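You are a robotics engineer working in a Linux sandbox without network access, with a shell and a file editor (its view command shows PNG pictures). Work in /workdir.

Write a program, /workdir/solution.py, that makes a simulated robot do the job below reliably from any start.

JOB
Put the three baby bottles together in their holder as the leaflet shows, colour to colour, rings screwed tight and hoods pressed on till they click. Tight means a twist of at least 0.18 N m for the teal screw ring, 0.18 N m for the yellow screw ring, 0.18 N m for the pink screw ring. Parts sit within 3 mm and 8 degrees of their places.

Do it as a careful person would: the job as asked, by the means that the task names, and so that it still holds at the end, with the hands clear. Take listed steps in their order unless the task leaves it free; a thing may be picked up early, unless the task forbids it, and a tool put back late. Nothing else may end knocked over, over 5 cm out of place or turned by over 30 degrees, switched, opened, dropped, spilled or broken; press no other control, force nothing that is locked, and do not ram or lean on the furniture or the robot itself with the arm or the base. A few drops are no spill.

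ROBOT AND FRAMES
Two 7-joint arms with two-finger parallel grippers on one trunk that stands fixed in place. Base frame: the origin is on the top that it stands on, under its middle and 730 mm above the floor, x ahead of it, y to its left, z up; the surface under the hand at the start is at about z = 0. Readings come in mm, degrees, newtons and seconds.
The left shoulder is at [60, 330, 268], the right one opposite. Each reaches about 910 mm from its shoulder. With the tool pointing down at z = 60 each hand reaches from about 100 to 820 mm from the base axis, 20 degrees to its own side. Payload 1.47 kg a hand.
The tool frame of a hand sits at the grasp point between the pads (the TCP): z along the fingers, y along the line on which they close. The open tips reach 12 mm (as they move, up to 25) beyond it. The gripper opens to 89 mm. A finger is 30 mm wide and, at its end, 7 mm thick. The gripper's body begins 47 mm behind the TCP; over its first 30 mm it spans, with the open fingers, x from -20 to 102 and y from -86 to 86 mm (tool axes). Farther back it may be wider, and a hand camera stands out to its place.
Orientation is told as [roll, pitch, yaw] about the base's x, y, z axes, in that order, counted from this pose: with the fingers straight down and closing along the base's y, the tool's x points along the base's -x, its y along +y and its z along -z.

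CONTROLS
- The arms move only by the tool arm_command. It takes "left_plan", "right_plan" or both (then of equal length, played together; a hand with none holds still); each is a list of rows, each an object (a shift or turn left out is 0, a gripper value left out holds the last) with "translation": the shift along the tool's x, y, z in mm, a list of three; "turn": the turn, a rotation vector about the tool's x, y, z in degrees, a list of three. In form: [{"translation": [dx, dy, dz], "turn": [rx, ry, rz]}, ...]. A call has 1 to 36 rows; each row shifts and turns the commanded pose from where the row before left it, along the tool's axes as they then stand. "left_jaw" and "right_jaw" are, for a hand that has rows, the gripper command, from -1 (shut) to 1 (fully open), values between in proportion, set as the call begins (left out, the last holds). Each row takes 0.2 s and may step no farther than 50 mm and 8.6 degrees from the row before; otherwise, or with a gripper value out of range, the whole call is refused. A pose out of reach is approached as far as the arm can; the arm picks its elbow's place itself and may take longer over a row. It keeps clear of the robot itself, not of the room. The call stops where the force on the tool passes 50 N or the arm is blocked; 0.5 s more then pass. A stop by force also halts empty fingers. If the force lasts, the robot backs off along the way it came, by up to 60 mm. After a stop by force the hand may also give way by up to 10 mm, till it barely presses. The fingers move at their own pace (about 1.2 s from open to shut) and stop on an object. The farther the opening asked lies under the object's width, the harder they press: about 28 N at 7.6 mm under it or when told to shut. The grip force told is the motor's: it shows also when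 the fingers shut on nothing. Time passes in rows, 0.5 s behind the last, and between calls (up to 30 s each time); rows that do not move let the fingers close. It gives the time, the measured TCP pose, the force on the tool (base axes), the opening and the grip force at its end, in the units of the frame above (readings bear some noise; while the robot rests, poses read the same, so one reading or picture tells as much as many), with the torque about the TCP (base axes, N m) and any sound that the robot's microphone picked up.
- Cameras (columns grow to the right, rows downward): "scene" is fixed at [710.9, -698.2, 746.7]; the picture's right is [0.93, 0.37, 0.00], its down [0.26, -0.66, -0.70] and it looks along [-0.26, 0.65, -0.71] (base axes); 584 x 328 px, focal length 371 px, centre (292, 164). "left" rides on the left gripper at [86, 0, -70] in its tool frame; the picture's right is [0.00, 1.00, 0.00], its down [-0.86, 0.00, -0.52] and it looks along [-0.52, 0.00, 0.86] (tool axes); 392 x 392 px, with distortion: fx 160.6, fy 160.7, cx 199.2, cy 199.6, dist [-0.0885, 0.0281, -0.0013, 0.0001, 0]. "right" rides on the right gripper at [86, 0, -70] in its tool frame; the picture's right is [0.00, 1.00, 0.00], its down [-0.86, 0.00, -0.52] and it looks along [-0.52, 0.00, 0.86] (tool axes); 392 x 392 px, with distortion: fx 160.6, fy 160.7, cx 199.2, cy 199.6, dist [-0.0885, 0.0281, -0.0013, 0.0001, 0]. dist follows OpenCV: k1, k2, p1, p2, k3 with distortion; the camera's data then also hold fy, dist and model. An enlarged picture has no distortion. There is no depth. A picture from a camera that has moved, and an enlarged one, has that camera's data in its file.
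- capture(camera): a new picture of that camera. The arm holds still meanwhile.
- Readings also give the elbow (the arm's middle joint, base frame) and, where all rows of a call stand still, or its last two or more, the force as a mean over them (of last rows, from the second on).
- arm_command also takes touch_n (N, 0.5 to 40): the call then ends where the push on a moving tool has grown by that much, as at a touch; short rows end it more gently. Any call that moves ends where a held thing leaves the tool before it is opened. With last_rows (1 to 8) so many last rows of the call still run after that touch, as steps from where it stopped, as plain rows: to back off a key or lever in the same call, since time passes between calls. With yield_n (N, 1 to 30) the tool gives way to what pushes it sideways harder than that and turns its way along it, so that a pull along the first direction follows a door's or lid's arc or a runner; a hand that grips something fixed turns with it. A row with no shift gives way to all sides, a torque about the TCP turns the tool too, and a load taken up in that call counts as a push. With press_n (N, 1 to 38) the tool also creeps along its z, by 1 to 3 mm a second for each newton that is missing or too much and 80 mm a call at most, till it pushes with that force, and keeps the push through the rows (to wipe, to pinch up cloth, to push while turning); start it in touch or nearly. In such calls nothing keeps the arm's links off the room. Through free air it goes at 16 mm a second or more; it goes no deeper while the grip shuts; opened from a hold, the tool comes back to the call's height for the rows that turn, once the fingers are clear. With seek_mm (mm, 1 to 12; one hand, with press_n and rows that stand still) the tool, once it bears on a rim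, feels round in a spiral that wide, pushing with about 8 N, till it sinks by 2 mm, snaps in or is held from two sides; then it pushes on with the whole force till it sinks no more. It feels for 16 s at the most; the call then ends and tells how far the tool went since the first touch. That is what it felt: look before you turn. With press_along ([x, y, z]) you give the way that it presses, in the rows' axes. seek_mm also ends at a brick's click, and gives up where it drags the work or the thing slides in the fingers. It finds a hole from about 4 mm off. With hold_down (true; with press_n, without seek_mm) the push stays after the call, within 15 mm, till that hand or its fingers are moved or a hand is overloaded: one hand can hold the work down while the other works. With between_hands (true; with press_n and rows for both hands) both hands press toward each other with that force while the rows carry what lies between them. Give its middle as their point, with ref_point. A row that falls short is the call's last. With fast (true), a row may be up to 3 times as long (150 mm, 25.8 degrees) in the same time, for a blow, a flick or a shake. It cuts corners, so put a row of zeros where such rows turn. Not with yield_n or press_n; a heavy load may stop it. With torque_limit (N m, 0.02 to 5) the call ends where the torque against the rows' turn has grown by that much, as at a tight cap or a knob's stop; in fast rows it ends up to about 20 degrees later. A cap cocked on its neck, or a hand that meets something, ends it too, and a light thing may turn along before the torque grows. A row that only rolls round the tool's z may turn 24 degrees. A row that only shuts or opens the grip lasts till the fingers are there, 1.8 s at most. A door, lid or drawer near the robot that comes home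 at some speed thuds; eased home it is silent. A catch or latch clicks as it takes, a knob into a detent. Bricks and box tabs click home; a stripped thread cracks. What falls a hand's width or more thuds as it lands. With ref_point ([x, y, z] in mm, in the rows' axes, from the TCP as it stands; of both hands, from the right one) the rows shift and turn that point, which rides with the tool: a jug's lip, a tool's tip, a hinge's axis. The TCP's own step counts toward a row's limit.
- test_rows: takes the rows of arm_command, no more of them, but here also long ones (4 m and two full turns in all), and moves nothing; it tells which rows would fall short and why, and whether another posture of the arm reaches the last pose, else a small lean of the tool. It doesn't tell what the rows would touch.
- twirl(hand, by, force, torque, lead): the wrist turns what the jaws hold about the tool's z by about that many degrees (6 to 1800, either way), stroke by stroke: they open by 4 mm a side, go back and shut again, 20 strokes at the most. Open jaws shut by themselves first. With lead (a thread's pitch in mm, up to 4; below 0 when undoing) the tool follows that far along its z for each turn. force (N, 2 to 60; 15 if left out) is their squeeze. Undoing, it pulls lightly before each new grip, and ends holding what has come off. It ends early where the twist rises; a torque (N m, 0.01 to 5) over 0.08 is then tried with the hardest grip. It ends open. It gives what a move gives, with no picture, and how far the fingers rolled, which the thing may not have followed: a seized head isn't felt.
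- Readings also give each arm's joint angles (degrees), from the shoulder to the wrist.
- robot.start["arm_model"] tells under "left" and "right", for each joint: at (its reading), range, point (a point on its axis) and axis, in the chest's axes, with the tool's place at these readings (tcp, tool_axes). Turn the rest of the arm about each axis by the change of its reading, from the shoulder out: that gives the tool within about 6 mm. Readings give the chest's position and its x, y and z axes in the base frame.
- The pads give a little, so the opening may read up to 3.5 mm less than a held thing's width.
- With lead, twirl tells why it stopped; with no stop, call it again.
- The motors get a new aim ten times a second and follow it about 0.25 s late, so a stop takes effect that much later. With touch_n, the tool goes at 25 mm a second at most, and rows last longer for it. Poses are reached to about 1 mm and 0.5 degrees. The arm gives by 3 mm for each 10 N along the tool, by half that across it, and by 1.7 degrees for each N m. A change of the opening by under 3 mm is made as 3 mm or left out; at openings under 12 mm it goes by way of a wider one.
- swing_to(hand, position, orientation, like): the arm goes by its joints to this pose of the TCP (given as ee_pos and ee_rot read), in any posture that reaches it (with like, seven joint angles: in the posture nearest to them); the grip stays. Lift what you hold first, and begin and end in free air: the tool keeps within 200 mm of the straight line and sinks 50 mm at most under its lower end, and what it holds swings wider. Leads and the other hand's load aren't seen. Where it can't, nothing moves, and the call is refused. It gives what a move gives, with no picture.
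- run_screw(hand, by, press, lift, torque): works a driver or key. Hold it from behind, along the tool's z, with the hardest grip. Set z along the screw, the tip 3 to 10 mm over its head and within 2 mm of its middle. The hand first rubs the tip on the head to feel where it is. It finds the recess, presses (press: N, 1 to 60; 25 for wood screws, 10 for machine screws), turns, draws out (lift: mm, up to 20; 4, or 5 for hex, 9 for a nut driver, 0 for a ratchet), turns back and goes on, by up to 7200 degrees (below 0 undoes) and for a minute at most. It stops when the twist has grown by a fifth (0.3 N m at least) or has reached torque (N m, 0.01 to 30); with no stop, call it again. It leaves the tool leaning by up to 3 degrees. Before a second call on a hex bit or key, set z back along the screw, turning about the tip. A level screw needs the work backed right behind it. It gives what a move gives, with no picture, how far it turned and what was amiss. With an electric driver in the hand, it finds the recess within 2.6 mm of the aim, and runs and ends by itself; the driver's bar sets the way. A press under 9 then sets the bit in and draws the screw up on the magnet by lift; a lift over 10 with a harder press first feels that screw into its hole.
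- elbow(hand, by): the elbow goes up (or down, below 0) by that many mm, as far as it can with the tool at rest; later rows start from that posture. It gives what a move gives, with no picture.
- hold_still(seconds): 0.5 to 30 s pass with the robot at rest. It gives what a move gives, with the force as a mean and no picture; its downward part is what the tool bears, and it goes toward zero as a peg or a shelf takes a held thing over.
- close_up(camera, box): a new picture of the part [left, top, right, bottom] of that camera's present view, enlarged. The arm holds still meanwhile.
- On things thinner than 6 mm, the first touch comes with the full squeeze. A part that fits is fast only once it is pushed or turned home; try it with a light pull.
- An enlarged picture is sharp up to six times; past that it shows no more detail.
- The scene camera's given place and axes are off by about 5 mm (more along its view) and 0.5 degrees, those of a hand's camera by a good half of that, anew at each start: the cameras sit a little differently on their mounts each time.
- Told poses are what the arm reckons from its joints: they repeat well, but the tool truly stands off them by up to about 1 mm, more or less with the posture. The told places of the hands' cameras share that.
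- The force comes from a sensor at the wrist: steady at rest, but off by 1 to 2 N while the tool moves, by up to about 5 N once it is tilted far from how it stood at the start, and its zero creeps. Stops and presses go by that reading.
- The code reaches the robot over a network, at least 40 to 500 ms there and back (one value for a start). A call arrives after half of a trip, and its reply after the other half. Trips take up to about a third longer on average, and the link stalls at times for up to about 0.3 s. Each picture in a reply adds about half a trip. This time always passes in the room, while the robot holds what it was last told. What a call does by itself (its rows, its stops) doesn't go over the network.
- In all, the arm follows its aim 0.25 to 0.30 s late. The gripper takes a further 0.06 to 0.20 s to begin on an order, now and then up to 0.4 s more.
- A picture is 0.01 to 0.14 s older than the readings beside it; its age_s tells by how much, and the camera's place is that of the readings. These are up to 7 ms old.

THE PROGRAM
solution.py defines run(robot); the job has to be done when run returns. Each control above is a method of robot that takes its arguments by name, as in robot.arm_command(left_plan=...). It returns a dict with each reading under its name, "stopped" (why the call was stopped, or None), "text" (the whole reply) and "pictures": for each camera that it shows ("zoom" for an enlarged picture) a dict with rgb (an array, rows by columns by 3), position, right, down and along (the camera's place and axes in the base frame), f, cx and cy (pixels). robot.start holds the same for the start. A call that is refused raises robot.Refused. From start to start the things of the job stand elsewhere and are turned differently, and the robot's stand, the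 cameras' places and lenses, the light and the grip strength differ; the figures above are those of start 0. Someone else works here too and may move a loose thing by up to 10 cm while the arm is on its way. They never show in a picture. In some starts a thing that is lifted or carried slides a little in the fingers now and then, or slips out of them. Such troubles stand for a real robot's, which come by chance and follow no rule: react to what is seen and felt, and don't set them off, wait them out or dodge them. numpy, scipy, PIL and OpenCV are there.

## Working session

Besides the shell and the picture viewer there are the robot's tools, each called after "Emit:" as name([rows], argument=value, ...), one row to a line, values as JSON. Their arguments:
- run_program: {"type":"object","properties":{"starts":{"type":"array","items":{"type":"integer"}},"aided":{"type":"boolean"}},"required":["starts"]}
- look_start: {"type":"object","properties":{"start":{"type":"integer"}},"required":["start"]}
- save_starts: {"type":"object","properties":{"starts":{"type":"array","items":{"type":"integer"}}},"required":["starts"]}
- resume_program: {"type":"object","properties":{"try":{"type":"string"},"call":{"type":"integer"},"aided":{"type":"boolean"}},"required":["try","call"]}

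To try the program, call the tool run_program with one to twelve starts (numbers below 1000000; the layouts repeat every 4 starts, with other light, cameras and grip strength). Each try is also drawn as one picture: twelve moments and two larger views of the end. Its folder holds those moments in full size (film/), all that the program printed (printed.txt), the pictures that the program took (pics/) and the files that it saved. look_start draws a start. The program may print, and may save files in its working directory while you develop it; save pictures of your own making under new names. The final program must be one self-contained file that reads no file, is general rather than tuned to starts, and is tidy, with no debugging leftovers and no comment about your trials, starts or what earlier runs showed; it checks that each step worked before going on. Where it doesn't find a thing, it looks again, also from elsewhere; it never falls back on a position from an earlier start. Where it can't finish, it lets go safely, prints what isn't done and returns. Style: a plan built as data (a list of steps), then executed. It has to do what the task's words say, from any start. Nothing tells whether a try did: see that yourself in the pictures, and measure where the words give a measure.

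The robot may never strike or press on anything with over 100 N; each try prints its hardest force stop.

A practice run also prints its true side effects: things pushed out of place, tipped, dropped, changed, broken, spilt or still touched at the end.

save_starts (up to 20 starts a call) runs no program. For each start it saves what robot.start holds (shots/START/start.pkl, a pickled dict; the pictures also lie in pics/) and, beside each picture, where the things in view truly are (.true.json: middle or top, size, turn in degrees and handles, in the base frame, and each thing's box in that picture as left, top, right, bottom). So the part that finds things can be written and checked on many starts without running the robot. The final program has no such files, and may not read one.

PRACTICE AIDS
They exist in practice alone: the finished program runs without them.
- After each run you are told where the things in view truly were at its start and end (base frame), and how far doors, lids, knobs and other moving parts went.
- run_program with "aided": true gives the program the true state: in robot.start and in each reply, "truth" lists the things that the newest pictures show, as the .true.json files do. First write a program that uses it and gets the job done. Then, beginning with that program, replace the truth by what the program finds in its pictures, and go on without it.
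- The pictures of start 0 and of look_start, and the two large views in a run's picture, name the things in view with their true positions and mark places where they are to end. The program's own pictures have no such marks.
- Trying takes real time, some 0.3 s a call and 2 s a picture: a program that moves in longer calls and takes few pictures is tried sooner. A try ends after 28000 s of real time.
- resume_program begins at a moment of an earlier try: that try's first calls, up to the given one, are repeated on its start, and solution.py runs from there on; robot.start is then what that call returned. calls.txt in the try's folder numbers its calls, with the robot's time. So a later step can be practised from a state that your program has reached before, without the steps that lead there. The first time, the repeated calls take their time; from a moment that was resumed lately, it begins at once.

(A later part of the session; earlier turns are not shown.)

```bash
cd /workdir; cat src/c_motion.py
```

```text
# ---------------------------------------------------------------- moving

# A way to do something with a hand: the poses that it passes and its posture at each.
Way = namedtuple("Way", "hand poses postures merit")
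# A part in the jaws, with its foot and axis in the tool frame.
Hold = namedtuple("Hold", "part foot axis")

ENOUGH_ROOM = 22.0


def hold_of(part, pose):
    """How a part lies in jaws that shut on it in this pose."""
    position, axes = pose
    return Hold(part, (part.foot - position) @ axes, part.axis @ axes)


class Hands:
    """Commands the arms, and keeps them clear of the things, the leaflet and each other."""

    def __init__(self, robot, bench):
        self.robot, self.bench, self.reading = robot, bench, robot.start
        self.arms = {hand: Arm(robot.start, hand) for hand in HANDS}
        self.aim = {hand: self.pose(hand) for hand in HANDS}
        self.holds = dict.fromkeys(HANDS)
        self.sounds = []
        self.begun, self.shunned = [], []   # last poses: of the way last begun, and of ways better not taken again

    def pose(self, hand):
        return np.array(self.reading[f"{hand}_ee_pos"], float), axes_of(self.reading[f"{hand}_ee_rot"])

    def posture(self, hand):
        return np.array(self.reading[f"{hand}_joint angles"], float)

    def opening(self, hand):
        return self.reading[f"{hand}_grip_width"]

    def grips(self, hand):
        """Whether the jaws bear on something."""
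        return self.reading[f"{hand}_grasp_force"] > 2.5 and self.opening(hand) > 3

    def force(self, hand):
        return np.array(self.reading[f"{hand}_wrist_force"], float)

    def moment(self, hand):
        return np.array(self.reading[f"{hand}_moment"], float)

    def held(self, hand):
        """The part that a hand holds, brought up to date with the hand's pose."""
        (position, axes), hold = self.pose(hand), self.holds[hand]
        squeeze = min(1.0, self.opening(hand) / KINDS[hold.part.kind].girth)
        hold.part.foot, hold.part.axis = position + axes @ hold.foot, axes @ hold.axis
        hold.part.squeeze = np.eye(3) + np.outer(axes[:, 1], axes[:, 1]) * (squeeze - 1)
        return hold.part

    @staticmethod
    def other(hand):
        return HANDS[1 - HANDS.index(hand)]

    # Commands.

    def take_reading(self, reply):
        self.reading = reply
        if reply.get("heard"):
            self.sounds.append(str(reply["heard"]))
        return reply["stopped"]

    def move(self, hand, poses, opening=None, touch=None, step=45.0, turn=8.0, rest=0):
        """Straight through the poses; None in place of a pose waits for a row. Tells whether it touched."""
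        rows, (position, axes) = [], self.aim[hand]
        for pose in list(poses) + [None] * rest:
            target, target_axes = pose or (position, axes)
            twist = Rotation.from_matrix(axes.T @ target_axes).as_rotvec(degrees=True)
            most = turn if np.hypot(*twist[:2]) < 0.02 else 8.0
            count = int(max(1, np.ceil(np.linalg.norm(target - position) / step),
                            np.ceil(np.linalg.norm(twist) / most - 1e-6)))
            shift, twist = (target - position) / count, twist / count
            for _ in range(count):
                row = {"translation": (axes.T @ shift).tolist(), "turn": twist.tolist()}
                position, axes = position + shift, axes @ Rotation.from_rotvec(twist, degrees=True).as_matrix()
                rows.append((row, (position, axes)))
        options = {} if touch is None else {"touch_n": touch}
        if opening is not None:
            options[f"{hand}_jaw"] = float(np.clip(opening / 44.5 - 1, -1, 1))
        for first in range(0, len(rows), 36):
            batch = rows[first:first + 36]
            stopped = self.take_reading(self.robot.arm_command(**{f"{hand}_plan": [row for row, _ in batch]}, **options))
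            if stopped or "out of reach" in self.reading["text"]:
                self.aim[hand] = self.pose(hand)
                if stopped and "as much as was asked" in stopped:
                    return True
                if stopped:
                    raise Trouble(f"the {hand} hand stopped: {stopped}")
                raise OutOfReach(f"the {hand} arm does not reach that far")
            self.aim[hand] = batch[-1][1]
        return False

    def bearing_side(self, hand):
        """The side on which the foot of a held part bears, felt under a light push. Ends just clear of it."""
        self.move(hand, [self.shifted(hand, -2.2 * UP)], rest=2)
        force, moment, lever = self.force(hand), self.moment(hand), self.held(hand).foot - self.pose(hand)[0]
        self.move(hand, [self.shifted(hand, 4.5 * UP)], rest=2)
        return unit(np.cross(UP, 1000 * (moment - self.moment(hand)) - np.cross(lever, force - self.force(hand))))

    def grip(self, hand, opening):
        """Sets the jaws, and waits on if they have neither got there nor met a thing."""
        with suppress(Trouble):
            self.move(hand, [None], opening)
        short = opening - self.opening(hand)
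        if short > 3 or short < -3 and not self.grips(hand):
            self.move(hand, [], opening, rest=4)

    def take(self, hand, part, pose):
        self.holds[hand], part.held = hold_of(part, pose), True

    def disown(self, hand):
        """Notes that a hand holds its part no more."""
        part = self.held(hand)
        self.holds[hand], part.held, part.squeeze = None, False, np.eye(3)

    def shifted(self, hand, shift):
        position, axes = self.aim[hand]
        return position + shift, axes

    def settle(self, hand, pose, within, tries=3):
        """Corrects the level position of a free hand until it reads within that distance of the pose."""
        for _ in range(tries):
            error = (pose[0] - self.pose(hand)[0]) * [1, 1, 0]
            if np.linalg.norm(error) < within:
                break
            self.move(hand, [self.shifted(hand, error if np.linalg.norm(error) > 1.2 else 0.7 * error)])

    def rise(self, hand, height):
        """Straight up to this height, or as near to it as the arm reaches."""
        if height > self.aim[hand][0][2] + 1:
            with suppress(OutOfReach):
                self.move(hand, [self.shifted(hand, UP * (height - self.aim[hand][0][2]))])

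    def swing(self, hand, posture, pose=None):
        position, axes = pose or self.arms[hand].pose(posture)
        try:
            stopped = self.take_reading(self.robot.swing_to(
                hand=hand, position=position.tolist(), orientation=rpy_of(axes).tolist(), like=posture.tolist()))
        except self.robot.Refused as refusal:
            if np.abs(posture - self.posture(hand)).max() < 40:
                raise Trouble(f"the {hand} arm found no way: {refusal}") from None
            self.swing(hand, (posture + self.posture(hand)) / 2)
            return self.swing(hand, posture, pose)
        self.aim[hand] = self.pose(hand) if stopped else (position, axes)
        if stopped:
            raise Trouble(f"the {hand} hand stopped: {stopped}")

    # Room.

    def bulk(self, hand, opening=None, hold=None):
        """Balls of a hand and of what it holds, in its tool frame."""
        hold = hold or self.holds[hand]
        balls = hand_balls(self.opening(hand) if opening is None else opening)
        if hold is None:
            return balls
        return np.vstack([balls, Part(hold.part.kind, hold.part.colour, hold.foot, hold.axis).balls])

    def body(self, hand, postures=None, bulk=None):
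        postures = self.posture(hand)[None] if postures is None else postures
        return np.concatenate(self.arms[hand].balls(postures, self.bulk(hand) if bulk is None else bulk), 1)

    def room(self, hand, postures, bulk, ignore=(), others=None, spare=0.0):
        """For each posture, by how much its tightest gap passes the margin for such a gap."""
        arm = self.arms[hand]
        links, held = arm.balls(postures, bulk)
        moving = np.concatenate([links[:, arm.link_of > 0], held], 1)
        outer = np.concatenate([links[:, arm.link_of > 4], held], 1)
        solid = np.concatenate([links[:, arm.link_of > 2], held[:, FINGER_BALLS:len(hand_balls(0))]], 1)
        others = self.body(self.other(hand))[0] if others is None else others
        return np.min([
            self.bench.gap_to_things(outer, ignore) - 3 - spare,
            self.bench.gap_to_leaflet(links[:, arm.link_of > 0]) - 17,
            self.bench.gap_to_leaflet(held[:, FINGER_BALLS:]) - 9 - spare,
            self.bench.gap_to_leaflet(held[:, :FINGER_BALLS]) - 3 - 1.6 * spare,
            (solid[..., 2] - solid[..., 3]).min(1) - BOARD_TOP - 6,
            (held[..., 2] - held[..., 3]).min(1) - (BOARD_TOP + spare if spare else -ENOUGH_ROOM),
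            gap_between(moving, MAST_BALLS) - 10,
            gap_between(moving, others) - 15,
            gap_between(outer, links[:, arm.link_of < 3]) - 20,
        ], 0)

    def swing_room(self, hand, postures):
        """Gap between shoulder and leaflet, if a swing ends with the first joint somewhat off the one asked."""
        arm, gaps = self.arms[hand], []
        off = np.outer(4 + 26 / (1 + np.abs(postures[:, 1]) / 1.5), [1, 0, -1, 0, 0, 0, 0])
        for share in (-1, -0.5, 0.5, 1):
            links, _ = arm.balls(postures + share * off, np.zeros((1, 4)))
            gaps.append(self.bench.gap_to_leaflet(links[:, (arm.link_of == 1) | (arm.link_of == 2)]))
        return np.min(gaps, 0) - 7

    def within_turn(self, hand, postures):
        """Which postures the first joint can be turned to without the shoulder passing through the leaflet."""
        arm, now = self.arms[hand], self.posture(hand)[0]
        firsts = np.r_[now, np.arange(-180.0, 181.0, 5.0)]
        links, _ = arm.balls(np.outer(firsts, np.eye(7)[0]), np.zeros((1, 4)))
        gaps = self.bench.gap_to_leaflet(links[:, (arm.link_of == 1) | (arm.link_of == 2)])
        barred = firsts[gaps < min(10.0, gaps[0] - 3)]
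        return (postures[:, 0] > barred[barred < now].max(initial=-180)) & (postures[:, 0] < barred[barred > now].min(initial=180))

    def pedestal(self, hand):
        arm = self.arms[hand]
        return arm.link_balls[arm.link_of == 0]

    def ways(self, hand, choices, bulk, ignore=(), origin=None, bonus=None, backward=False):
        """Ranks the choices, each a list of poses to pass in straight moves, with all their postures.

        Of the other arm only the base counts here, because the rest of it can be moved away.
        """
        arm = self.arms[hand]
        positions = np.array([[pose[0] for pose in poses] for poses in choices])
        axes = np.array([[pose[1] for pose in poses] for poses in choices])
        postures, index = arm.reach(positions[:, 0], axes[:, 0], backward)
        postures, index = (each[self.within_turn(hand, postures)] for each in (postures, index))
        passed, room = [], self.swing_room(hand, postures) if len(index) else np.zeros(0)
        for k in range(positions.shape[1]):
            if k and len(index):
                postures, reached = arm.solve(positions[index, k], axes[index, k], postures, rounds=10)
                room[~reached | (postures[:, 3] < 30)] = -np.inf
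            if len(index):
                room = np.minimum(room, self.room(hand, postures, bulk, ignore, self.pedestal(self.other(hand))))
            passed = [each[room > 0] for each in passed + [postures]]
            postures, index, room = passed[-1], index[room > 0], room[room > 0]
        if not len(index) and not backward:
            return self.ways(hand, choices, bulk, ignore, origin, bonus, backward=True)
        passed = np.stack(passed, 1)
        origin = self.posture(hand) if origin is None else origin
        merit = (np.minimum(room, ENOUGH_ROOM) + 0.05 * np.minimum(room, 60)
                 - 0.03 * np.abs(passed[:, 0] - origin).max(1) - 0.04 * np.abs(passed[:, :, 2]).max(1)
                 - 0.3 * np.maximum(np.abs(passed[:, :, 6]).max(1) - 130, 0)
                 - 0.3 * np.maximum(50 - passed[:, :, 3].min(1), 0) - 60 * backward)
        for position, turn in self.shunned:
            merit -= 16 * ((np.abs(positions[index, -1] - position).max(1) < 12) & (np.abs(axes[index, -1] - turn).max((1, 2)) < 0.6))
        if bonus is not None:
            merit += np.asarray(bonus)[index]
        return [Way(hand, choices[index[i]], passed[i], merit[i]) for i in np.argsort(-merit)]

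    # Routes.

    @staticmethod
    def between(a, b):
        return np.linspace(a, b, int(np.abs(b - a).max() / 2.5) + 2)

    def route(self, hand, goal, others=None):
        """Postures to swing through, the last being the goal; None if there is no free route."""
        return self.route_with(4.0, hand, goal, others) or self.route_with(-4.0, hand, goal, others)

    def route_with(self, least, hand, goal, others):
        """A route that has this much room, or nearly as much as its ends."""
        arm, start, bulk = self.arms[hand], self.posture(hand), self.bulk(hand)
        least = min(least, self.room(hand, np.array([start, goal]), bulk, others=others, spare=10.0).min() - 3.0)

        def free(a, b):
            return self.room(hand, self.between(a, b), bulk, others=others, spare=10.0).min() > least

        def raised(posture, height):
            position, axes = arm.pose(posture)
            if position[2] > height - 10:
                return posture
            higher, reached = arm.solve(np.r_[position[:2], height], axes, posture[None], keep_first=True)
            return higher[0] if reached[0] and self.swing_room(hand, higher)[0] > 0 else posture

        if free(start, goal):
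            return [goal]
        for height in (170, 220, 280, 350, 430):
            first, last = raised(start, height), raised(goal, height)
            for stops in ([first], [last], [first, last]):
                path = [start] + [stop for stop in stops if stop is not start and stop is not goal] + [goal]
                if len(path) > 2 and all(free(a, b) for a, b in zip(path, path[1:])):
                    return path[1:]
        random = np.random.default_rng(0)
        for height in (280, 430):
            first, last = raised(start, height), raised(goal, height)
            scatter = random.normal(size=(300, 7)) * [35, 25, 35, 25, 15, 20, 50]
            detours = np.clip((first + last) / 2 + scatter, *arm.limits.T)
            detours = detours[(self.room(hand, detours, bulk, others=others, spare=10.0) > 10)
                              & (self.swing_room(hand, detours) > 10)]
            lengths = np.linalg.norm(detours - first, axis=1) + np.linalg.norm(detours - last, axis=1)
            for detour in detours[np.argsort(lengths)[:50]]:
                path = [start, detour, goal]
                if not free(start, detour):
                    path.insert(1, first)
                if not free(detour, goal):
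                    path.insert(-1, last)
                if all(free(a, b) for a, b in zip(path, path[1:])):
                    return path[1:]
        return None

    def follow(self, hand, route, pose=None):
        for posture in route[:-1]:
            self.swing(hand, posture)
        self.swing(hand, route[-1], pose)

    def go(self, hand, posture, pose=None):
        """Goes to a posture while the other arm stays where it is."""
        route = self.route(hand, posture)
        if route is None:
            raise Trouble(f"the {hand} arm has no free way")
        self.follow(hand, route, pose)

    def stand_aside(self, hand, swept):
        """Takes an arm away from the balls that the other arm is about to sweep; tells whether it is clear of them."""
        gap = gap_between(self.body(hand)[0, len(self.pedestal(hand)):], swept)
        if gap > 45:
            return True
        rests = np.array([(first, lean, bearing - first, bend, 0, 180 - bend - lean, self.posture(hand)[6])
                          for first in range(-120, 100, 15) for bearing in range(-100, 31, 20)
                          for lean, bend in ((12, 85), (-20, 110)) if abs(bearing - first) < 130], float)
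        rests[:, 6] = np.clip(rests[:, 6], -100, 100)
        bodies = self.body(hand, rests)[:, len(self.pedestal(hand)):]
        away = np.array([gap_between(body, swept) for body in bodies])
        room = np.minimum(self.room(hand, rests, self.bulk(hand), spare=10.0), self.swing_room(hand, rests))
        least = min(0.0, self.room(hand, self.posture(hand)[None], self.bulk(hand), spare=10.0)[0] - 1)
        merit = (np.minimum(away, 45) + 0.2 * np.minimum(away, 200) + np.minimum(room, ENOUGH_ROOM)
                 - 0.1 * np.abs(rests - self.posture(hand)).max(1) - 0.06 * np.abs(rests[:, 2]))
        for i in np.argsort(-merit)[:12]:
            route = self.route(hand, rests[i]) if room[i] > least and away[i] > 15 else None
            if route:
                self.follow(hand, route)
                return True
        return gap > 15

    def begin(self, ways, bulk=None):
        """Goes to the first pose of the best of the ways that can be got to; gives that way."""
        self.begun = [way.poses[-1] for way in ways[:1]]
        for way in ways[:6] + ways[6::len(ways) // 10 + 1]:
            hand, other = way.hand, self.other(way.hand)
            route = self.route(hand, way.postures[0], self.pedestal(other))
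            if route is None:
                continue
            path = [self.posture(hand), *route, *way.postures[1:]]
            passed = np.vstack([self.between(a, b)[::-4] for a, b in zip(path, path[1:])])
            if self.stand_aside(other, self.body(hand, passed, bulk).reshape(-1, 4)):
                self.begun = [way.poses[-1]]
                self.follow(hand, route, way.poses[0])
                return way
        raise Trouble("no free way was found")

    def shun_last_way(self):
        self.shunned += self.begun
```

```bash
cd /workdir; cat src/d_eyes.py
```

```text
# ---------------------------------------------------------------- looking

# How far a camera may be off: shifts along its axes and turns about them.
HAND_CAMERA_SPREAD = (2.0, 2.0, 2.0, 0.25, 0.25, 0.25)
SCENE_CAMERA_SPREAD = (5.0, 5.0, 8.0, 0.5, 0.5, 0.5)
HEADINGS = np.arange(0.0, 360.0, 15.0)


def around(spot, radius):
    return spot + level(HEADINGS) * radius


class Eyes:
    """Takes the pictures, and keeps the bench in line with what they show."""

    def __init__(self, robot, hands, bench):
        self.robot, self.hands, self.bench = robot, hands, bench
        pictures = robot.start["pictures"]
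        self.tints = {camera: tint_of(picture["rgb"]) for camera, picture in pictures.items()}
        self.errors = {camera: np.zeros(6) for camera in pictures}
        self.lenses = {camera: View(picture, 1.0) for camera, picture in pictures.items()}
        for hand in HANDS:
            (position, axes), lens = hands.pose(hand), self.lenses[hand]
            lens.position, lens.axes = (lens.position - position) @ axes, axes.T @ lens.axes
        self.side = 0.0

    # Pictures.

    def view_of(self, camera, picture):
        hands, view = self.hands, View(picture, self.tints[camera]).corrected(self.errors[camera])
        view.balls = np.vstack([MAST_BALLS, *(hands.body(hand, bulk=hand_balls(hands.opening(hand)))[0]
                                              for hand in HANDS if hand != camera)])
        if camera in HANDS:
            (position, axes), fingers = hands.pose(camera), hand_balls(hands.opening(camera))[:JAW_BALLS]
            view.balls = np.vstack([view.balls, np.c_[position + fingers[:, :3] @ axes.T, fingers[:, 3]]])
        view.others = [part for part in self.bench.parts if not part.lost and not part.held]
        view.others += [hands.held(hand) for hand in HANDS if hands.holds[hand]]
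        return view

    def enlarged(self, camera, box):
        return self.robot.close_up(camera=camera, box=[float(edge) for edge in box])["pictures"]["zoom"]

    def whole(self, hand):
        return self.view_of(hand, self.robot.capture(camera=hand)["pictures"][hand])

    def close_up(self, hand, points, margin):
        """An enlarged view that takes in the points and a margin round them."""
        (position, axes), lens = self.hands.pose(hand), self.lenses[hand]
        points = (points - position) @ axes
        pixels, margins = lens.project(points), margin * lens.scale(points)[:, None]
        low, high = np.maximum((pixels - margins).min(0), 0), np.minimum((pixels + margins).max(0), lens.size)
        half = np.clip((high - low).max() / 2, lens.size.min() / 11.5, lens.size.min() / 2)
        middle = np.clip((low + high) / 2, half, lens.size - half)
        return self.view_of(hand, self.enlarged(hand, np.r_[middle - half, middle + half]))

    def overview(self):
        """The scene camera's whole view, pieced together from four enlarged ones."""
        lens = self.lenses["scene"]
        tile = np.round(0.555 * lens.size)
        tiles = [self.enlarged("scene", np.r_[corner, corner + tile]) for corner in lattice([0, 1], [0, 1]) * (lens.size - tile)]
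        zoom = tiles[0]["f"] / lens.focal[0]
        (width, height), (cx, cy) = (lens.size * zoom).astype(int), lens.centre * zoom
        rgb = np.zeros((height, width, 3), np.uint8)
        for picture in tiles:
            scale = tiles[0]["f"] / picture["f"]
            warp = np.array([[scale, 0, cx - scale * picture["cx"]], [0, scale, cy - scale * picture["cy"]]])
            cv2.warpAffine(np.ascontiguousarray(picture["rgb"]), warp, (int(width), int(height)), rgb, borderMode=cv2.BORDER_TRANSPARENT)
        return self.view_of("scene", dict(tiles[0], rgb=rgb, cx=cx, cy=cy))

    def stand_over(self, spot, height):
        """Brings a hand's camera high over a spot, each time from another side; gives that hand."""
        hands, self.side = self.hands, self.side + 135
        height = max(height, self.bench.top_near(spot, spot, 110) + 55)
        choices = [[(np.r_[spot[:2], height] + level(heading) * (0.3 * height - 68), pointing_down(heading))]
                   for heading in HEADINGS]
        ways = [way for hand in HANDS for way in hands.ways(
            hand, choices, hands.bulk(hand), bonus=6 * np.cos(np.radians(HEADINGS - self.side)) - 20 * bool(hands.holds[hand]))]
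        return hands.begin(sorted(ways, key=lambda way: -way.merit)).hand

    # Checks from nearby.

    def confirm(self, hand, part, within=12.0):
        """Measures a resting part; it is a trouble if that is not within this distance of where it was."""
        view = self.close_up(hand, part.bounds, within + 10).without(part)
        match = fit_resting(view, part, within + 6)
        shift = (match.part.foot - part.foot) * [1, 1, 0]
        if match.merit < 1 or part.stage > LOOSE and np.linalg.norm(shift) > 5:
            part.lost = True
            raise Trouble(f"the {part} is not where it was")
        swing = np.linalg.norm(match.part.axis - part.axis)
        if part.stage > LOOSE:
            for each in self.bench.stack(part.colour):
                each.foot = each.foot + shift
        else:
            part.foot, part.axis = match.part.foot, match.part.axis
        if np.linalg.norm(shift) > within or swing > 0.25:
            raise Trouble(f"the {part} has been moved")

    def seat_height(self, hand, part):
        """How high the foot of a part stands on its base; None if it does not sit there squarely."""
        kind, base = KINDS[part.kind], self.bench.base_of(part)
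        seated = replace(part, foot=np.r_[base.foot[:2], RING_HOME if part.kind == "ring" else kind.seat], axis=UP)
        match = fit_seated(self.close_up(hand, seated.bounds, 20).without(part), seated)
        foot, part.lost = match.part.foot, match.merit < 1
        if not part.lost and np.linalg.norm((foot - base.foot)[:2]) < 4 and foot[2] < kind.seat + 2 and slant(match.part.axis) < 6:
            part.foot, part.axis, part.stage = np.r_[foot[:2], foot[2] if part.kind == "ring" else kind.seat], UP, max(part.stage, SET)
            return foot[2]
        if not part.lost:
            part.foot, part.axis = foot, match.part.axis
        return None

    def measure_hold(self, hand):
        """Measures how a part lies in the jaws; tells whether the picture shows it there."""
        (position, axes), part = self.hands.pose(hand), self.hands.held(hand)
        match = fit_held(self.close_up(hand, part.bounds, 14).without(part), part, axes)
        if match.merit > 1:
            self.hands.holds[hand] = Hold(part, (match.part.foot - position) @ axes, match.part.axis @ axes)
        return match.merit > 1

    # The first look round.

    def survey(self):
        """Finds the leaflet, the board and the parts, and learns how the cameras sit."""
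        bench, scene = self.bench, self.overview()
        bench.board = find_board(scene)
        bench.leaflet, bench.doubt = self.look_for_leaflet(scene), 15.0
        sighted = {}
        for part, match in scan(scene.without(*bench.parts), bench.parts, lambda part: [part], bench.board).items():
            part.foot, part.lost, sighted[part] = match.part.foot, False, match.part.middle
        self.search(bench.holes)
        first = self.calibrate(HANDS)
        self.measure_leaflet(first)
        self.calibrate([self.hands.other(first)])
        for side in (1, -1):
            group = [part for part in bench.loose() if side * (part.foot - bench.holder) @ bench.row > 0]
            if group:
                hand = self.stand_over(np.mean([part.foot for part in group], 0), 300)
                self.review(self.close_up(hand, np.vstack([part.bounds for part in group]), 60))
        bench.board = find_board(self.correct(scene, sighted))
        for kind in ("vent", "nipple"):
            alike = [part for part in bench.loose() if part.kind == kind]
            for part, foot in zip(alike, sorted((part.foot for part in alike), key=lambda foot: np.linalg.norm(foot - bench.holder))):
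                part.foot = foot
        self.search(bench.parts)
        bench.stands = [part.foot[:2] for part in bench.loose() if part.kind == "vent" and part.upright]

    def views_from_here(self):
        """Views for which the hands only rise and roll, as nothing is known yet of what stands round them."""
        for hand in HANDS:
            self.hands.rise(hand, 400)
        yield self.overview()
        for hand in HANDS:
            sense = self.hands.arms[hand].roll_sense(self.hands.posture(hand))
            for _ in range(4):
                position, axes = self.hands.aim[hand]
                self.hands.move(hand, [(position, axes @ spin(UP, 60 * sense))], turn=20)
                yield self.whole(hand)

    def look_for_leaflet(self, scene):
        """Roughly where the leaflet stands."""
        found = []
        for view in chain([scene], self.views_from_here()):
            found.append(find_leaflet(view, self.bench.board))
            if found[-1][1] > GOOD_PRINT:
                break
        place, merit = max(found, key=lambda each: each[1])
        if merit < 0.75 * GOOD_PRINT:
            raise Trouble("the leaflet is not to be seen")
        return place

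    def measure_leaflet(self, hand):
        """Measures the leaflet from the front, since the arms pass close by it."""
        bench, hands = self.bench, self.hands
        (middle, axes), facing = leaflet_frame(bench.leaflet), bench.leaflet[2]
        offs = np.array([0, 15, -15, 30, -30])
        for out, height, lean in ((170, 310, 15), (230, 240, 30), (120, 380, 0)):
            choices = [[(bench.leaflet * [1, 1, 0] + out * level(facing + off) + height * UP, pointing_down(facing + off, lean))]
                       for off in offs]
            with suppress(Trouble):
                hands.begin(hands.ways(hand, choices, hands.bulk(hand), bonus=-0.2 * np.abs(offs)))
                view = self.close_up(hand, middle + border(*LEAFLET_SIZE) @ axes.T, 30)
                place, merit = find_leaflet(view, bench.board, bench.leaflet)
                if merit > GOOD_PRINT:
                    bench.leaflet, bench.doubt = place, 0.0
                    return

    def calibrate(self, candidates):
        """Learns how a hand's camera sits from the holes, seen from three sides; so also where the holder is.

        It takes that one of the candidates whose arm has the most room, and gives it.
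        """
        bench, hands, holes = self.bench, self.hands, self.bench.holes
        before, row = bench.holder, bench.row
        for hole in holes:
            hole.foot = before + row * HOLE_SPACING * round((hole.foot - before) @ row / HOLE_SPACING)
        choices = [[(np.r_[before[:2], 170.0], pointing_down(heading - turn)) for turn in range(0, 181, 45)] for heading in HEADINGS]
        ways = [way for hand in candidates for way in hands.ways(
            hand, choices, hands.bulk(hand), bonus=np.full(len(choices), 0.2 * min(bench.gap_to_leaflet(hands.body(hand))[0], 60)))]
        way = hands.begin(sorted(ways, key=lambda way: -way.merit))
        hand = way.hand
        self.tints[hand] = tint_of(self.robot.capture(camera=hand)["pictures"][hand]["rgb"])
        views = []
        for poses in ([], way.poses[1:3], way.poses[3:]):
            hands.move(hand, poses, turn=23)
            views.append(self.close_up(hand, np.vstack([hole.bounds for hole in holes]), 25).without(*holes))
        self.find_holder(views, [((9, 9, 3), (4, 4, 2)), ((3, 3, 3), (1.5, 1.5, 0.7))])

        def outline(view, hole, values):
            def placing(values):
                return view.corrected(values[:6]), hole.foot + bench.carried(hole, values[6:]), hole.frame
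            view_now, foot, _ = placing(values)
            return outline_of(view_now, replace(hole, foot=foot), placing)

        values, support = align(lambda values: [outline(view, hole, values) for view in views for hole in holes],
                                (*HAND_CAMERA_SPREAD, 5, 5, 3), (8, 4, 2, 1))
        if support < GOOD_EDGES:
            raise Trouble(f"the {hand} camera does not see the holder plainly")
        self.errors[hand] = self.errors[hand] + values[:6]
        bench.move_holder(values[6:])
        if len(candidates) > 1:
            shift = bench.holder - before
            bench.leaflet, bench.doubt = bench.leaflet + shift, 8.0
            for part in bench.loose():
                part.foot = part.foot + shift
        return hand

    def correct(self, scene, sighted):
        """Learns how the scene camera sits, from where it put the parts that the hands have since measured."""
        pairs = np.array([(part.middle, seen) for part, seen in sighted.items() if not part.lost])
        points, pixels = pairs[:, 0], scene.project(pairs[:, 1])

        def misses(error):
            return np.r_[(scene.corrected(error).project(points) - pixels).ravel() / 1.5, error / SCENE_CAMERA_SPREAD]

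        error = least_squares(misses, np.zeros(6), loss="soft_l1").x
        self.errors["scene"] = self.errors["scene"] + error
        return scene.corrected(error)

    # Finding things again.

    def review(self, view):
        """Measures the loose parts that a view takes in; those that it does not bear out are lost."""
        for part in self.bench.loose():
            seen = view.without(part)
            if view.contains(view.project(part.bounds)).all() and rate(seen, part, np.zeros((1, 3)))[1] > 0.7:
                match = fit_resting(seen, part, 22)
                part.lost = match.merit < 1
                if not part.lost:
                    part.foot, part.axis = match.part.foot, match.part.axis
        view.others = [part for part in view.others if not part.lost]

    def find_holder(self, views, stages):
        """Moves the holder, with all that is in it, to where the hues agree best."""
        bench = self.bench
        marks = [part for part in bench.parts if part.stage > LOOSE and part.kind in ("hole", "bottle", "ring", "hood")]

        def merits_of(moves, _):
            return sum(rate(view.without(part), part, bench.carried(part, moves))[0] for view in views for part in marks)

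        for stage in stages:
            bench.move_holder(best_place(merits_of, np.zeros(3), [stage])[0])

    def review_holder(self):
        """Finds the holder again, and sees whether the lost parts sit in their places."""
        bench, missed = self.bench, [part for part in self.bench.parts if part.lost]
        for part in missed:
            part.lost = part.stage == LOOSE
        for radius, stage in ((250, ((15, 15, 5), (8, 8, 8))), (160, ((5, 5, 4), (3, 3, 2)))):
            hand = self.stand_over(bench.holder, 330)
            view = self.close_up(hand, around(bench.holder, radius), 0)
            self.find_holder([view], [stage])
        for colour in COLOURS:
            stack = bench.stack(colour)
            mark = stack[:2][-1]
            match = fit_resting(view.without(mark), mark, 8)
            shift = (match.part.foot - mark.foot) * [1, 1, 0] * (match.merit > 1)
            for part in stack:
                part.foot = part.foot + shift
        for part in missed:
            if part.kind != "hole" and part.stage <= SET and bench.base_of(part).stage > LOOSE:
                if self.seat_height(self.stand_over(bench.base_of(part).foot, 200), part) is None:
                    part.stage = LOOSE

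    def wide_views(self, spot):
        """Views from over a spot, from the scene camera, and from over each stretch of the board."""
        middle, sides = self.bench.board.mean(0), np.diff(self.bench.board[:3], axis=0)
        along = max(sides, key=np.linalg.norm)
        stations = [np.r_[middle + share * along, 30.0] for share in (-0.38, -0.13, 0.13, 0.38)]
        for station in [spot, None, *sorted(stations, key=lambda station: np.linalg.norm(station - spot)), None]:
            if station is None:
                yield self.overview()
                continue
            try:
                hand = self.stand_over(station, 300)
            except Trouble:
                continue
            view = self.close_up(hand, around(station, 210), 0)
            wider = self.whole(hand)
            self.review(view)
            yield view
            yield wider

    def examine(self, part, seen):
        """Goes to look closely at what was taken for a lost part, and finds out which way up it is; gives the merit."""
        bench, hand = self.bench, self.stand_over(seen.middle, 170)
        view, match = self.close_up(hand, seen.bounds, 40), Match(0.0, part)
        for poses_at, doubt in ((any_way_up, 0.0), (leaning, 0.2)):
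            poses = [pose for floor in bench.floors(seen.middle) for pose in poses_at(part, np.r_[seen.middle[:2], floor])]
            fits = [Match(fit.merit - doubt, fit.part) for fit in fit_fallen(view, poses, 24) if bench.has_room_for(fit.part)]
            match = best([match, *fits])
            if part.kind == "hole" or match.merit > (1.7 if bench.may_lean(seen) else 1.3):
                break
        if match.merit > 1.2:
            part.foot, part.axis, part.lost = match.part.foot, match.part.axis, False
        return match.merit

    def search(self, parts):
        """Looks for those of the parts that are lost."""
        bench = self.bench
        lost = [part for part in parts if part.lost]
        if not lost:
            return
        spot = np.r_[lost[0].middle[:2], 30.0]
        if inside(bench.board, spot) < -150:
            spot[:2] = bench.board.mean(0)
        ruled_out = []
        for view in self.wide_views(spot):
            lost, view.others = [part for part in parts if part.lost], view.others + ruled_out
            found = scan(view, lost, lambda part: any_way_up(part, UP * BOARD_TOP), bench.board) if lost else {}
            for part, match in found.items():
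                with suppress(Trouble):
                    if self.examine(part, match.part) < 0.8 and len(lost) == 1:
                        ruled_out.append(match.part)
            if not any(part.lost for part in parts):
                return
        raise Trouble(" and ".join(f"the {part}" for part in parts if part.lost) + " could not be found")
```

```bash
cd /workdir; sed -n 1,330p src/e_steps.py
```

```text
# ---------------------------------------------------------------- the steps

FINGER_REACH = 25.0
PINCH_DEPTH = 19.0      # the pads bear on a part this far beyond the grasp point
LEANS = (-55.0, 35.0)   # how far a hand can lean either way with its fingers at the board
SQUARE_HOLD = 28.0      # a part that tips more than this in the jaws is put down and taken again
SKIRT = 11.0            # where the pads bear on a ring that is not upright
STEM = (22.0, 26, 1)    # a vent's stem: where the pads bear on it, and the jaw openings round it and on it

# Tool axes to choose from; how far from a part's foot the pads bear; jaw openings round it and on it.
Grasp = namedtuple("Grasp", "axes along wide shut")
# Ways to pick a part by a grasp or, without one, to nudge it.
Approach = namedtuple("Approach", "merit part grasp ways")
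FAIR_MERIT = -25.0


def useful_grasps(part):
    """Grasps that bring a part nearer to standing on its seat, the handiest first."""
    kind = KINDS[part.kind]
    usual = kind.grip - PINCH_DEPTH, kind.wide, kind.shut
    if part.upright:
        tilt = Rotation.align_vectors([part.axis], [UP])[0].as_matrix()
        return [Grasp([tilt @ pointing_down(heading, lean) for heading in HEADINGS], *usual) for lean in (0, 12, -12, 24, -24)]
    tops, where = [azimuth(part.axis)], (SKIRT, *usual[1:]) if part.kind == "ring" else usual
    if not part.lying:
        tops, where = HEADINGS, STEM if part.kind == "vent" else where
    leans = LEANS if 105 < slant(part.axis) < 135 else (*LEANS, -45.0)
    return [Grasp([pointing_down(top + 180 * (lean < 0), lean) for top in tops], *where) for lean in leans]


def other_grasps(part):
    """Grasps that will only do to move a part to where there is more room."""
    kind = KINDS[part.kind]

    def grasp(turns, leans, where):
        headings = azimuth(part.axis) + np.array(turns) if part.lying else HEADINGS
        return Grasp([pointing_down(heading, lean) for heading in headings for lean in leans], *where)

    leans = (0, 15, -15, 30, -30, -45)
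    spots = {"bottle": [48, 20, 72], "vent": [62] if part.lying else [], "nipple": [8]}.get(part.kind, [kind.height / 2])
    grasps = [grasp((0, 180), leans, (along, 2 * kind.radius + 11, kind.shut)) for along in spots]
    if part.kind == "vent":
        grasps.append(grasp((0, 180), leans[:3], STEM))
    if part.kind not in ("bottle", "nipple") and part.lying:
        length = kind.height + kind.radius * abs(part.axis[2])
        grasps.append(grasp((90, 270), leans, (kind.height / 2, length + 14, kind.height - 10)))
    return grasps


class Assembler:
    """Does the steps of the plan. Each raises Trouble if it fails, and may be begun again after recover."""

    def __init__(self, robot):
        self.bench = Bench()
        self.hands = Hands(robot, self.bench)
        self.eyes = Eyes(robot, self.hands, self.bench)
        self.surveyed = False
        self.offers = 0     # how often the part in the hand has been brought to its seat

    # Ways to come at things from above.

    def from_above(self, spot, end, below):
        """Poses to look at a spot, to stand over it and to end at it; the hand's load hangs so far below it."""
        position, axes = end
        out = unit(axes[:, 0] * [1, 1, 0])
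        back = position - out * max(52.0, axes @ [86.0, 0.0, -70.0] @ out - 34)
        height = max(self.bench.top_near(spot, spot, 110) + 22 + below, position[2] + 20)
        return [(np.r_[back[:2], height], axes), (np.r_[position[:2], height], axes), end]

    def picking(self, part, axes, along):
        pinch = part.foot + part.axis * along
        position = pinch - PINCH_DEPTH * axes[:, 2]
        below = np.abs(axes[2]) @ [15.0, KINDS[part.kind].radius, FINGER_REACH]
        floors = [height for side in (1, -1) for height in self.bench.floors(pinch + side * KINDS[part.kind].radius * axes[:, 1])]
        floor = max((height for height in floors if height < part.bounds[:, 2].min() + 12), default=0.0)
        position[2] = max(position[2], floor + below + 3)
        return self.from_above(part.middle, (position, axes), below + 25 * (not part.upright))

    def bringing(self, hold, part, axes):
        """Poses to bring a held part to the pose given by part."""
        position = part.foot - axes @ hold.foot
        return self.from_above(part.middle, (position, axes), max(position[2] - part.bounds[:, 2].min(), FINGER_REACH))

    def seating(self, hold, heading):
        """Poses to stand a held part on its seat, with the hand's camera towards heading."""
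        part, axes = hold.part, pointing_down(heading) @ Rotation.align_vectors([-UP], [hold.axis])[0].as_matrix()
        return self.bringing(hold, replace(part, foot=np.r_[self.bench.base_of(part).foot[:2], KINDS[part.kind].seat], axis=UP), axes)

    @staticmethod
    def can_seat(hold):
        """A vent cannot stand on the board, so it goes to its bottle even if it is held aslant, but by its head."""
        if hold.part.kind == "vent":
            return slant(-hold.axis) < 50 and np.linalg.norm(hold.foot - PINCH_DEPTH * UP) > 45
        return slant(-hold.axis) < SQUARE_HOLD

    def ways_to_seat(self, hand, hold, origin=None):
        choices = [self.seating(hold, heading) for heading in HEADINGS]
        bulk = self.hands.bulk(hand, KINDS[hold.part.kind].wide, hold)
        return self.hands.ways(hand, choices, bulk, [hold.part, *self.bench.stack(hold.part.colour)], origin)

    def ways_to_put_down(self, hand, hold, origin=None):
        """Ways to set a held part on a free spot: upright if the hand can lean so, or else on its side or its top."""
        part, leans = hold.part, np.arange(LEANS[0], LEANS[1] + 1)
        slants = np.array([slant(pointing_down(0, lean) @ hold.axis) for lean in leans])
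        for rest in [0.0] * (part.kind != "vent") + [LYING[part.kind][0], 180.0]:
            misses = np.abs(slants - rest) + 0.05 * np.abs(leans)
            if misses.min() < SQUARE_HOLD:
                break
        choices = [self.bringing(hold, resting(part, axes @ hold.axis, spot + UP), axes)
                   for axes in (pointing_down(heading, leans[misses.argmin()]) for heading in HEADINGS[::2])
                   for spot in self.bench.free_spots(part.middle)]
        bulk = self.hands.bulk(hand, KINDS[part.kind].wide, hold)
        return self.hands.ways(hand, choices, bulk, [part], origin) if choices else []

    def ways_to_pick(self, part, grasps):
        """The best way to pick a part by one of the grasps, judged by the room there and further on; None if there is none."""
        options = []
        for rank, grasp in enumerate(grasps):
            choices = [self.picking(part, axes, grasp.along) for axes in grasp.axes]
            heights = np.array([poses[-1][0][2] for poses in choices])
            for hand in HANDS:
                picks = self.hands.ways(hand, choices, hand_balls(grasp.wide), [part, *self.bench.at(part.middle)],
                                        bonus=heights.min() - heights)
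                if picks:
                    hold = hold_of(part, picks[0].poses[-1])
                    onward = (self.ways_to_seat if self.can_seat(hold) else self.ways_to_put_down)(hand, hold, picks[0].postures[0])
                    reach = np.linalg.norm((part.foot - self.hands.arms[hand].shoulder)[:2])
                    options += [Approach(picks[0].merit + way.merit - 0.02 * abs(reach - 400) - 4 * rank, part, grasp, picks)
                                for way in onward[:1]]
            if any(option.merit > 12 for option in options):
                break
        return max(options, key=lambda option: option.merit, default=None)

    def stroke_for(self, part, course):
        """How far to push a part along a course, and how much room that is worth. It keeps to its side of the board's edge."""
        bench, strokes = self.bench, np.arange(0.0, 330.0, 10.0)
        shifts = np.outer(strokes, level(course))
        balls = part.balls + np.pad(shifts, ((0, 0), (0, 1)))[:, None]
        edge = np.array([inside(bench.board, part.middle + shift) for shift in shifts])
        edge = edge if edge[0] > 0 else np.where(np.abs(edge - edge[0]) < 12, np.inf, -np.inf)
        gaps = np.min([bench.gap_to_things(balls, [part]), bench.gap_to_leaflet(balls), edge], 0)
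        gaps[0] = max(gaps[0], -6)
        free = np.minimum.accumulate(gaps) > min(gaps[0], 5) - 3
        gains = np.where(free, np.minimum(gaps, 40) - gaps[0] - 0.08 * strokes, 0)
        return strokes[gains.argmax()], gains.max()

    def ways_to_nudge(self, part):
        """The best way to push a part with shut fingers to where it has more room; None if there is none."""
        heights = [max(part.middle[2] - 10, BOARD_TOP + 3)] + [HOLDER_TOP + 5] * int(part.bounds[:, 2].max() > HOLDER_TOP + 12)
        choices, bonus, sideways = [], [], np.array([0.0, 6.0, -6.0, 12.0, -12.0])
        walls = np.add.outer([azimuth(self.bench.row), self.bench.leaflet[2] + 90], [0, 180]).ravel()
        for course, height in lattice(np.r_[azimuth(part.axis) + HEADINGS, walls], heights):
            (stroke, gain), ahead = self.stroke_for(part, course), level(course)
            if gain < 5:
                continue
            touched = np.r_[part.bulk[:2], height + 8] - ahead * ((part.bulk - part.bounds) @ ahead).max()
            spots = touched + np.outer(sideways, level(course + 90))
            gaps = self.bench.gap_to_things(np.pad(spots - 20 * ahead, ((0, 0), (0, 1)))[:, None], [part])
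            touched = spots[np.argmax(np.minimum(gaps, 25) - 0.3 * np.abs(sideways))]
            for heading, lean in lattice(course + np.arange(0, 360, 45), (0, 25, -25)):
                axes = pointing_down(heading, lean)
                tips = np.r_[touched[:2], height + 15 * abs(axes[2, 0])] - ahead * (7 + np.abs(ahead @ axes[:, :2]) @ [15, 7])
                start = tips - FINGER_REACH * axes[:, 2]
                push = np.linspace(start, start + ahead * (stroke + 7), 4)[1:]
                choices.append(self.from_above(part.middle, (start, axes), FINGER_REACH) + [(stop, axes) for stop in push])
                bonus.append(0.7 * gain + 4 * np.cos(np.radians(4 * (course - azimuth(part.axis)))) - 8)
        ways = [way for hand in HANDS if choices for way in self.hands.ways(hand, choices, hand_balls(0), [part], bonus=bonus)]
        ways.sort(key=lambda way: -way.merit)
        return Approach(ways[0].merit, part, None, ways) if ways else None

    def approaches(self, part):
        """How to get at a part, the most direct first: what is hemmed in is first moved, or else its neighbours are."""
        yield self.ways_to_pick(part, useful_grasps(part))
        yield self.ways_to_pick(part, other_grasps(part))
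        for other in sorted(self.bench.loose(), key=lambda other: np.linalg.norm(other.middle - part.middle))[1:]:
            if np.linalg.norm(other.middle - part.middle) < 85 and not (other.kind == "vent" and other.upright):
                yield self.ways_to_pick(other, useful_grasps(other)) or self.ways_to_pick(other, other_grasps(other))
        yield self.ways_to_nudge(part)

    def choose_approach(self, part):
        options = []
        for option in filter(None, self.approaches(part)):
            if option.merit > FAIR_MERIT:
                return option
            options.append(option)
        if not options:
            part.lost = True
            raise Trouble(f"neither hand can get at the {part}")
        return max(options, key=lambda option: option.merit)

    # Fitting a part.

    def pick(self, part, grasp, ways):
        hands, way = self.hands, self.hands.begin(ways)
        hand, axes, before = way.hand, way.poses[0][1], azimuth(part.axis)
        self.eyes.confirm(hand, part)
        if part.lying:
            axes = spin(UP, azimuth(part.axis) - before) @ axes
        _, above, pose = self.picking(part, axes, grasp.along)
        hands.move(hand, [above], grasp.wide)
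        if hands.move(hand, [pose], touch=5, step=10):
            if hands.pose(hand)[0][2] > pose[0][2] + 4:
                part.lost = True
                raise Trouble(f"the fingers met something at the {part}")
            hands.move(hand, [hands.shifted(hand, 4 * UP)])
        if part.upright:
            self.eyes.confirm(hand, part, within=4.0)
        pose = np.r_[self.picking(part, axes, grasp.along)[-1][0][:2], hands.aim[hand][0][2]], axes
        hands.settle(hand, pose, 1.0, tries=1)
        hands.grip(hand, grasp.shut)
        if not hands.grips(hand):
            part.lost = True
            raise Trouble(f"the fingers did not shut on the {part}")
        hands.take(hand, part, pose)
        self.offers = 0
        lift = self.bench.top_near(part.foot, part.foot, 110) + 30 - part.bounds[:, 2].min()
        hands.rise(hand, pose[0][2] + max(lift, 40))
        return hand

    def nudge(self, part, ways):
        hands, way = self.hands, self.hands.begin(ways)
        hands.shun_last_way()
        hands.grip(way.hand, 0)
        hands.move(way.hand, way.poses[1:2])
        part.lost = True
        if not hands.move(way.hand, way.poses[2:3], touch=4, step=10):
            hands.move(way.hand, way.poses[-1:], touch=7, step=5)
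        part.foot = part.foot + (hands.pose(way.hand)[0] - way.poses[2][0]) * [1, 1, 0]
        hands.move(way.hand, [hands.shifted(way.hand, 5 * unit(way.poses[2][0] - way.poses[-1][0]))])
        hands.rise(way.hand, way.poses[1][0][2])
        hands.grip(way.hand, 60)

    def check_hold(self, hand):
        """Tells whether the part in the jaws can go to its seat as it is held."""
        seen = self.hands.grips(hand) and self.eyes.measure_hold(hand)
        if not self.hands.grips(hand):
            raise Trouble(f"the {self.hands.holds[hand].part} has slipped out of the fingers")
        return seen and self.can_seat(self.hands.holds[hand])

    def let_go(self, hand):
        hands, part = self.hands, self.hands.holds[hand].part
        hands.disown(hand)
        hands.grip(hand, max(KINDS[part.kind].wide, hands.opening(hand) + 14))
        hands.rise(hand, part.bounds[:, 2].max() + FINGER_REACH + 25)

    def handiest(self, hold, ways):
        """Of the ways to put a held part down, those first after which it can be taken to some use."""
        alike = {}
        for way in ways:
            alike.setdefault(id(way.poses), []).append(way)
        most, first = FAIR_MERIT, []
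        for group in alike.values():
            position, axes = group[0].poses[-1]
            part = replace(hold.part, foot=position + axes @ hold.foot, axis=axes @ hold.axis, squeeze=np.eye(3))
            if part.upright or most > 10:
                break
            onward = self.ways_to_pick(part, useful_grasps(part))
            if onward and onward.merit > most:
                most, first = onward.merit, group[:4]
        return first + ways

    def put_down(self, hand):
        """Sets what a hand holds on a free spot, and sees how it has come to rest."""
        hands, part, hold = self.hands, self.hands.held(hand), self.hands.holds[hand]
        position, axes = hands.begin(self.handiest(hold, self.ways_to_put_down(hand, hold))).poses[-1]
        hands.shun_last_way()
        hands.move(hand, [(np.r_[position[:2], hands.aim[hand][0][2]], axes)])
        if not hands.move(hand, [(position + 25 * UP, axes)], touch=4, step=10):
            hands.move(hand, [(position - 12 * UP, axes)], touch=3, step=3)
        self.let_go(hand)
        part.lost = True
        self.eyes.examine(part, part)

    def ease_on(self, hand):
        """Lowers a held part onto its seat; where it catches on a rim, it is shifted off that."""
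        hands, part = self.hands, self.hands.held(hand)
        kind, goes_inside = KINDS[part.kind], part.kind in ("bottle", "vent")
        for catches in range(8):
            hands.move(hand, [hands.shifted(hand, UP * (kind.seat - 4 - hands.held(hand).foot[2]))], touch=3, step=3)
            low_enough = kind.seat + kind.drop + 0.2 * catches
            if hands.held(hand).foot[2] > low_enough and catches % 3 == 1:
                self.eyes.measure_hold(hand)
            if hands.held(hand).foot[2] < low_enough:
                return
            side = hands.bearing_side(hand)
            hands.move(hand, [hands.shifted(hand, side * (-1.2 if goes_inside else 1.2))])
        raise Trouble(f"the {part} does not go onto the {self.bench.base_of(part)}")

    def place(self, hand):
        hands, part = self.hands, self.hands.holds[hand].part
        kind, base = KINDS[part.kind], self.bench.base_of(part)
        heading = azimuth(hands.begin(self.ways_to_seat(hand, hands.holds[hand])).poses[0][1][:, 1]) + 90
        self.eyes.confirm(hand, base)
        hands.move(hand, [self.seating(hands.holds[hand], heading)[1]])
        if not self.check_hold(hand):
            raise Trouble(f"the {part} has shifted in the fingers")
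        _, above, (position, axes) = self.seating(hands.holds[hand], heading)
        near = position + UP * (kind.entry + 6), axes
        hands.move(hand, [above])
        self.offers += 1
        if hands.move(hand, [near], touch=5, step=10):
            raise Trouble(f"the {part} met something over the {base}")
        hands.settle(hand, near, 0.5)
        self.ease_on(hand)
        self.let_go(hand)
        if self.eyes.seat_height(hand, part) is None:
            raise Trouble(f"the {part} does not sit in its place")

    def fit(self, part):
        """Brings a part to its seat; one that is not held squarely, or will not go on, is put down to be taken anew."""
        hand = next((hand for hand in HANDS if self.hands.holds[hand]), None)
        if hand is None:
            _, target, grasp, ways = self.choose_approach(part)
            if grasp is None:
                return self.nudge(target, ways)
            hand = self.pick(target, grasp, ways)
        if self.check_hold(hand) and self.hands.holds[hand].part is part and self.offers < 3:
            self.place(hand)
        else:
            self.put_down(hand)

    # Screwing a ring down.

    def inward(self, hand):
        """The way to aim a downward push, since the arm gives outward under it."""
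        position = self.hands.pose(hand)[0]
        return 0.25 * unit((self.hands.arms[hand].shoulder - position) * [1, 1, 0]) - UP

    def run_down(self, ring):
        """Turns the ring to the end of its thread, pushing so that the bottle stays behind."""
```

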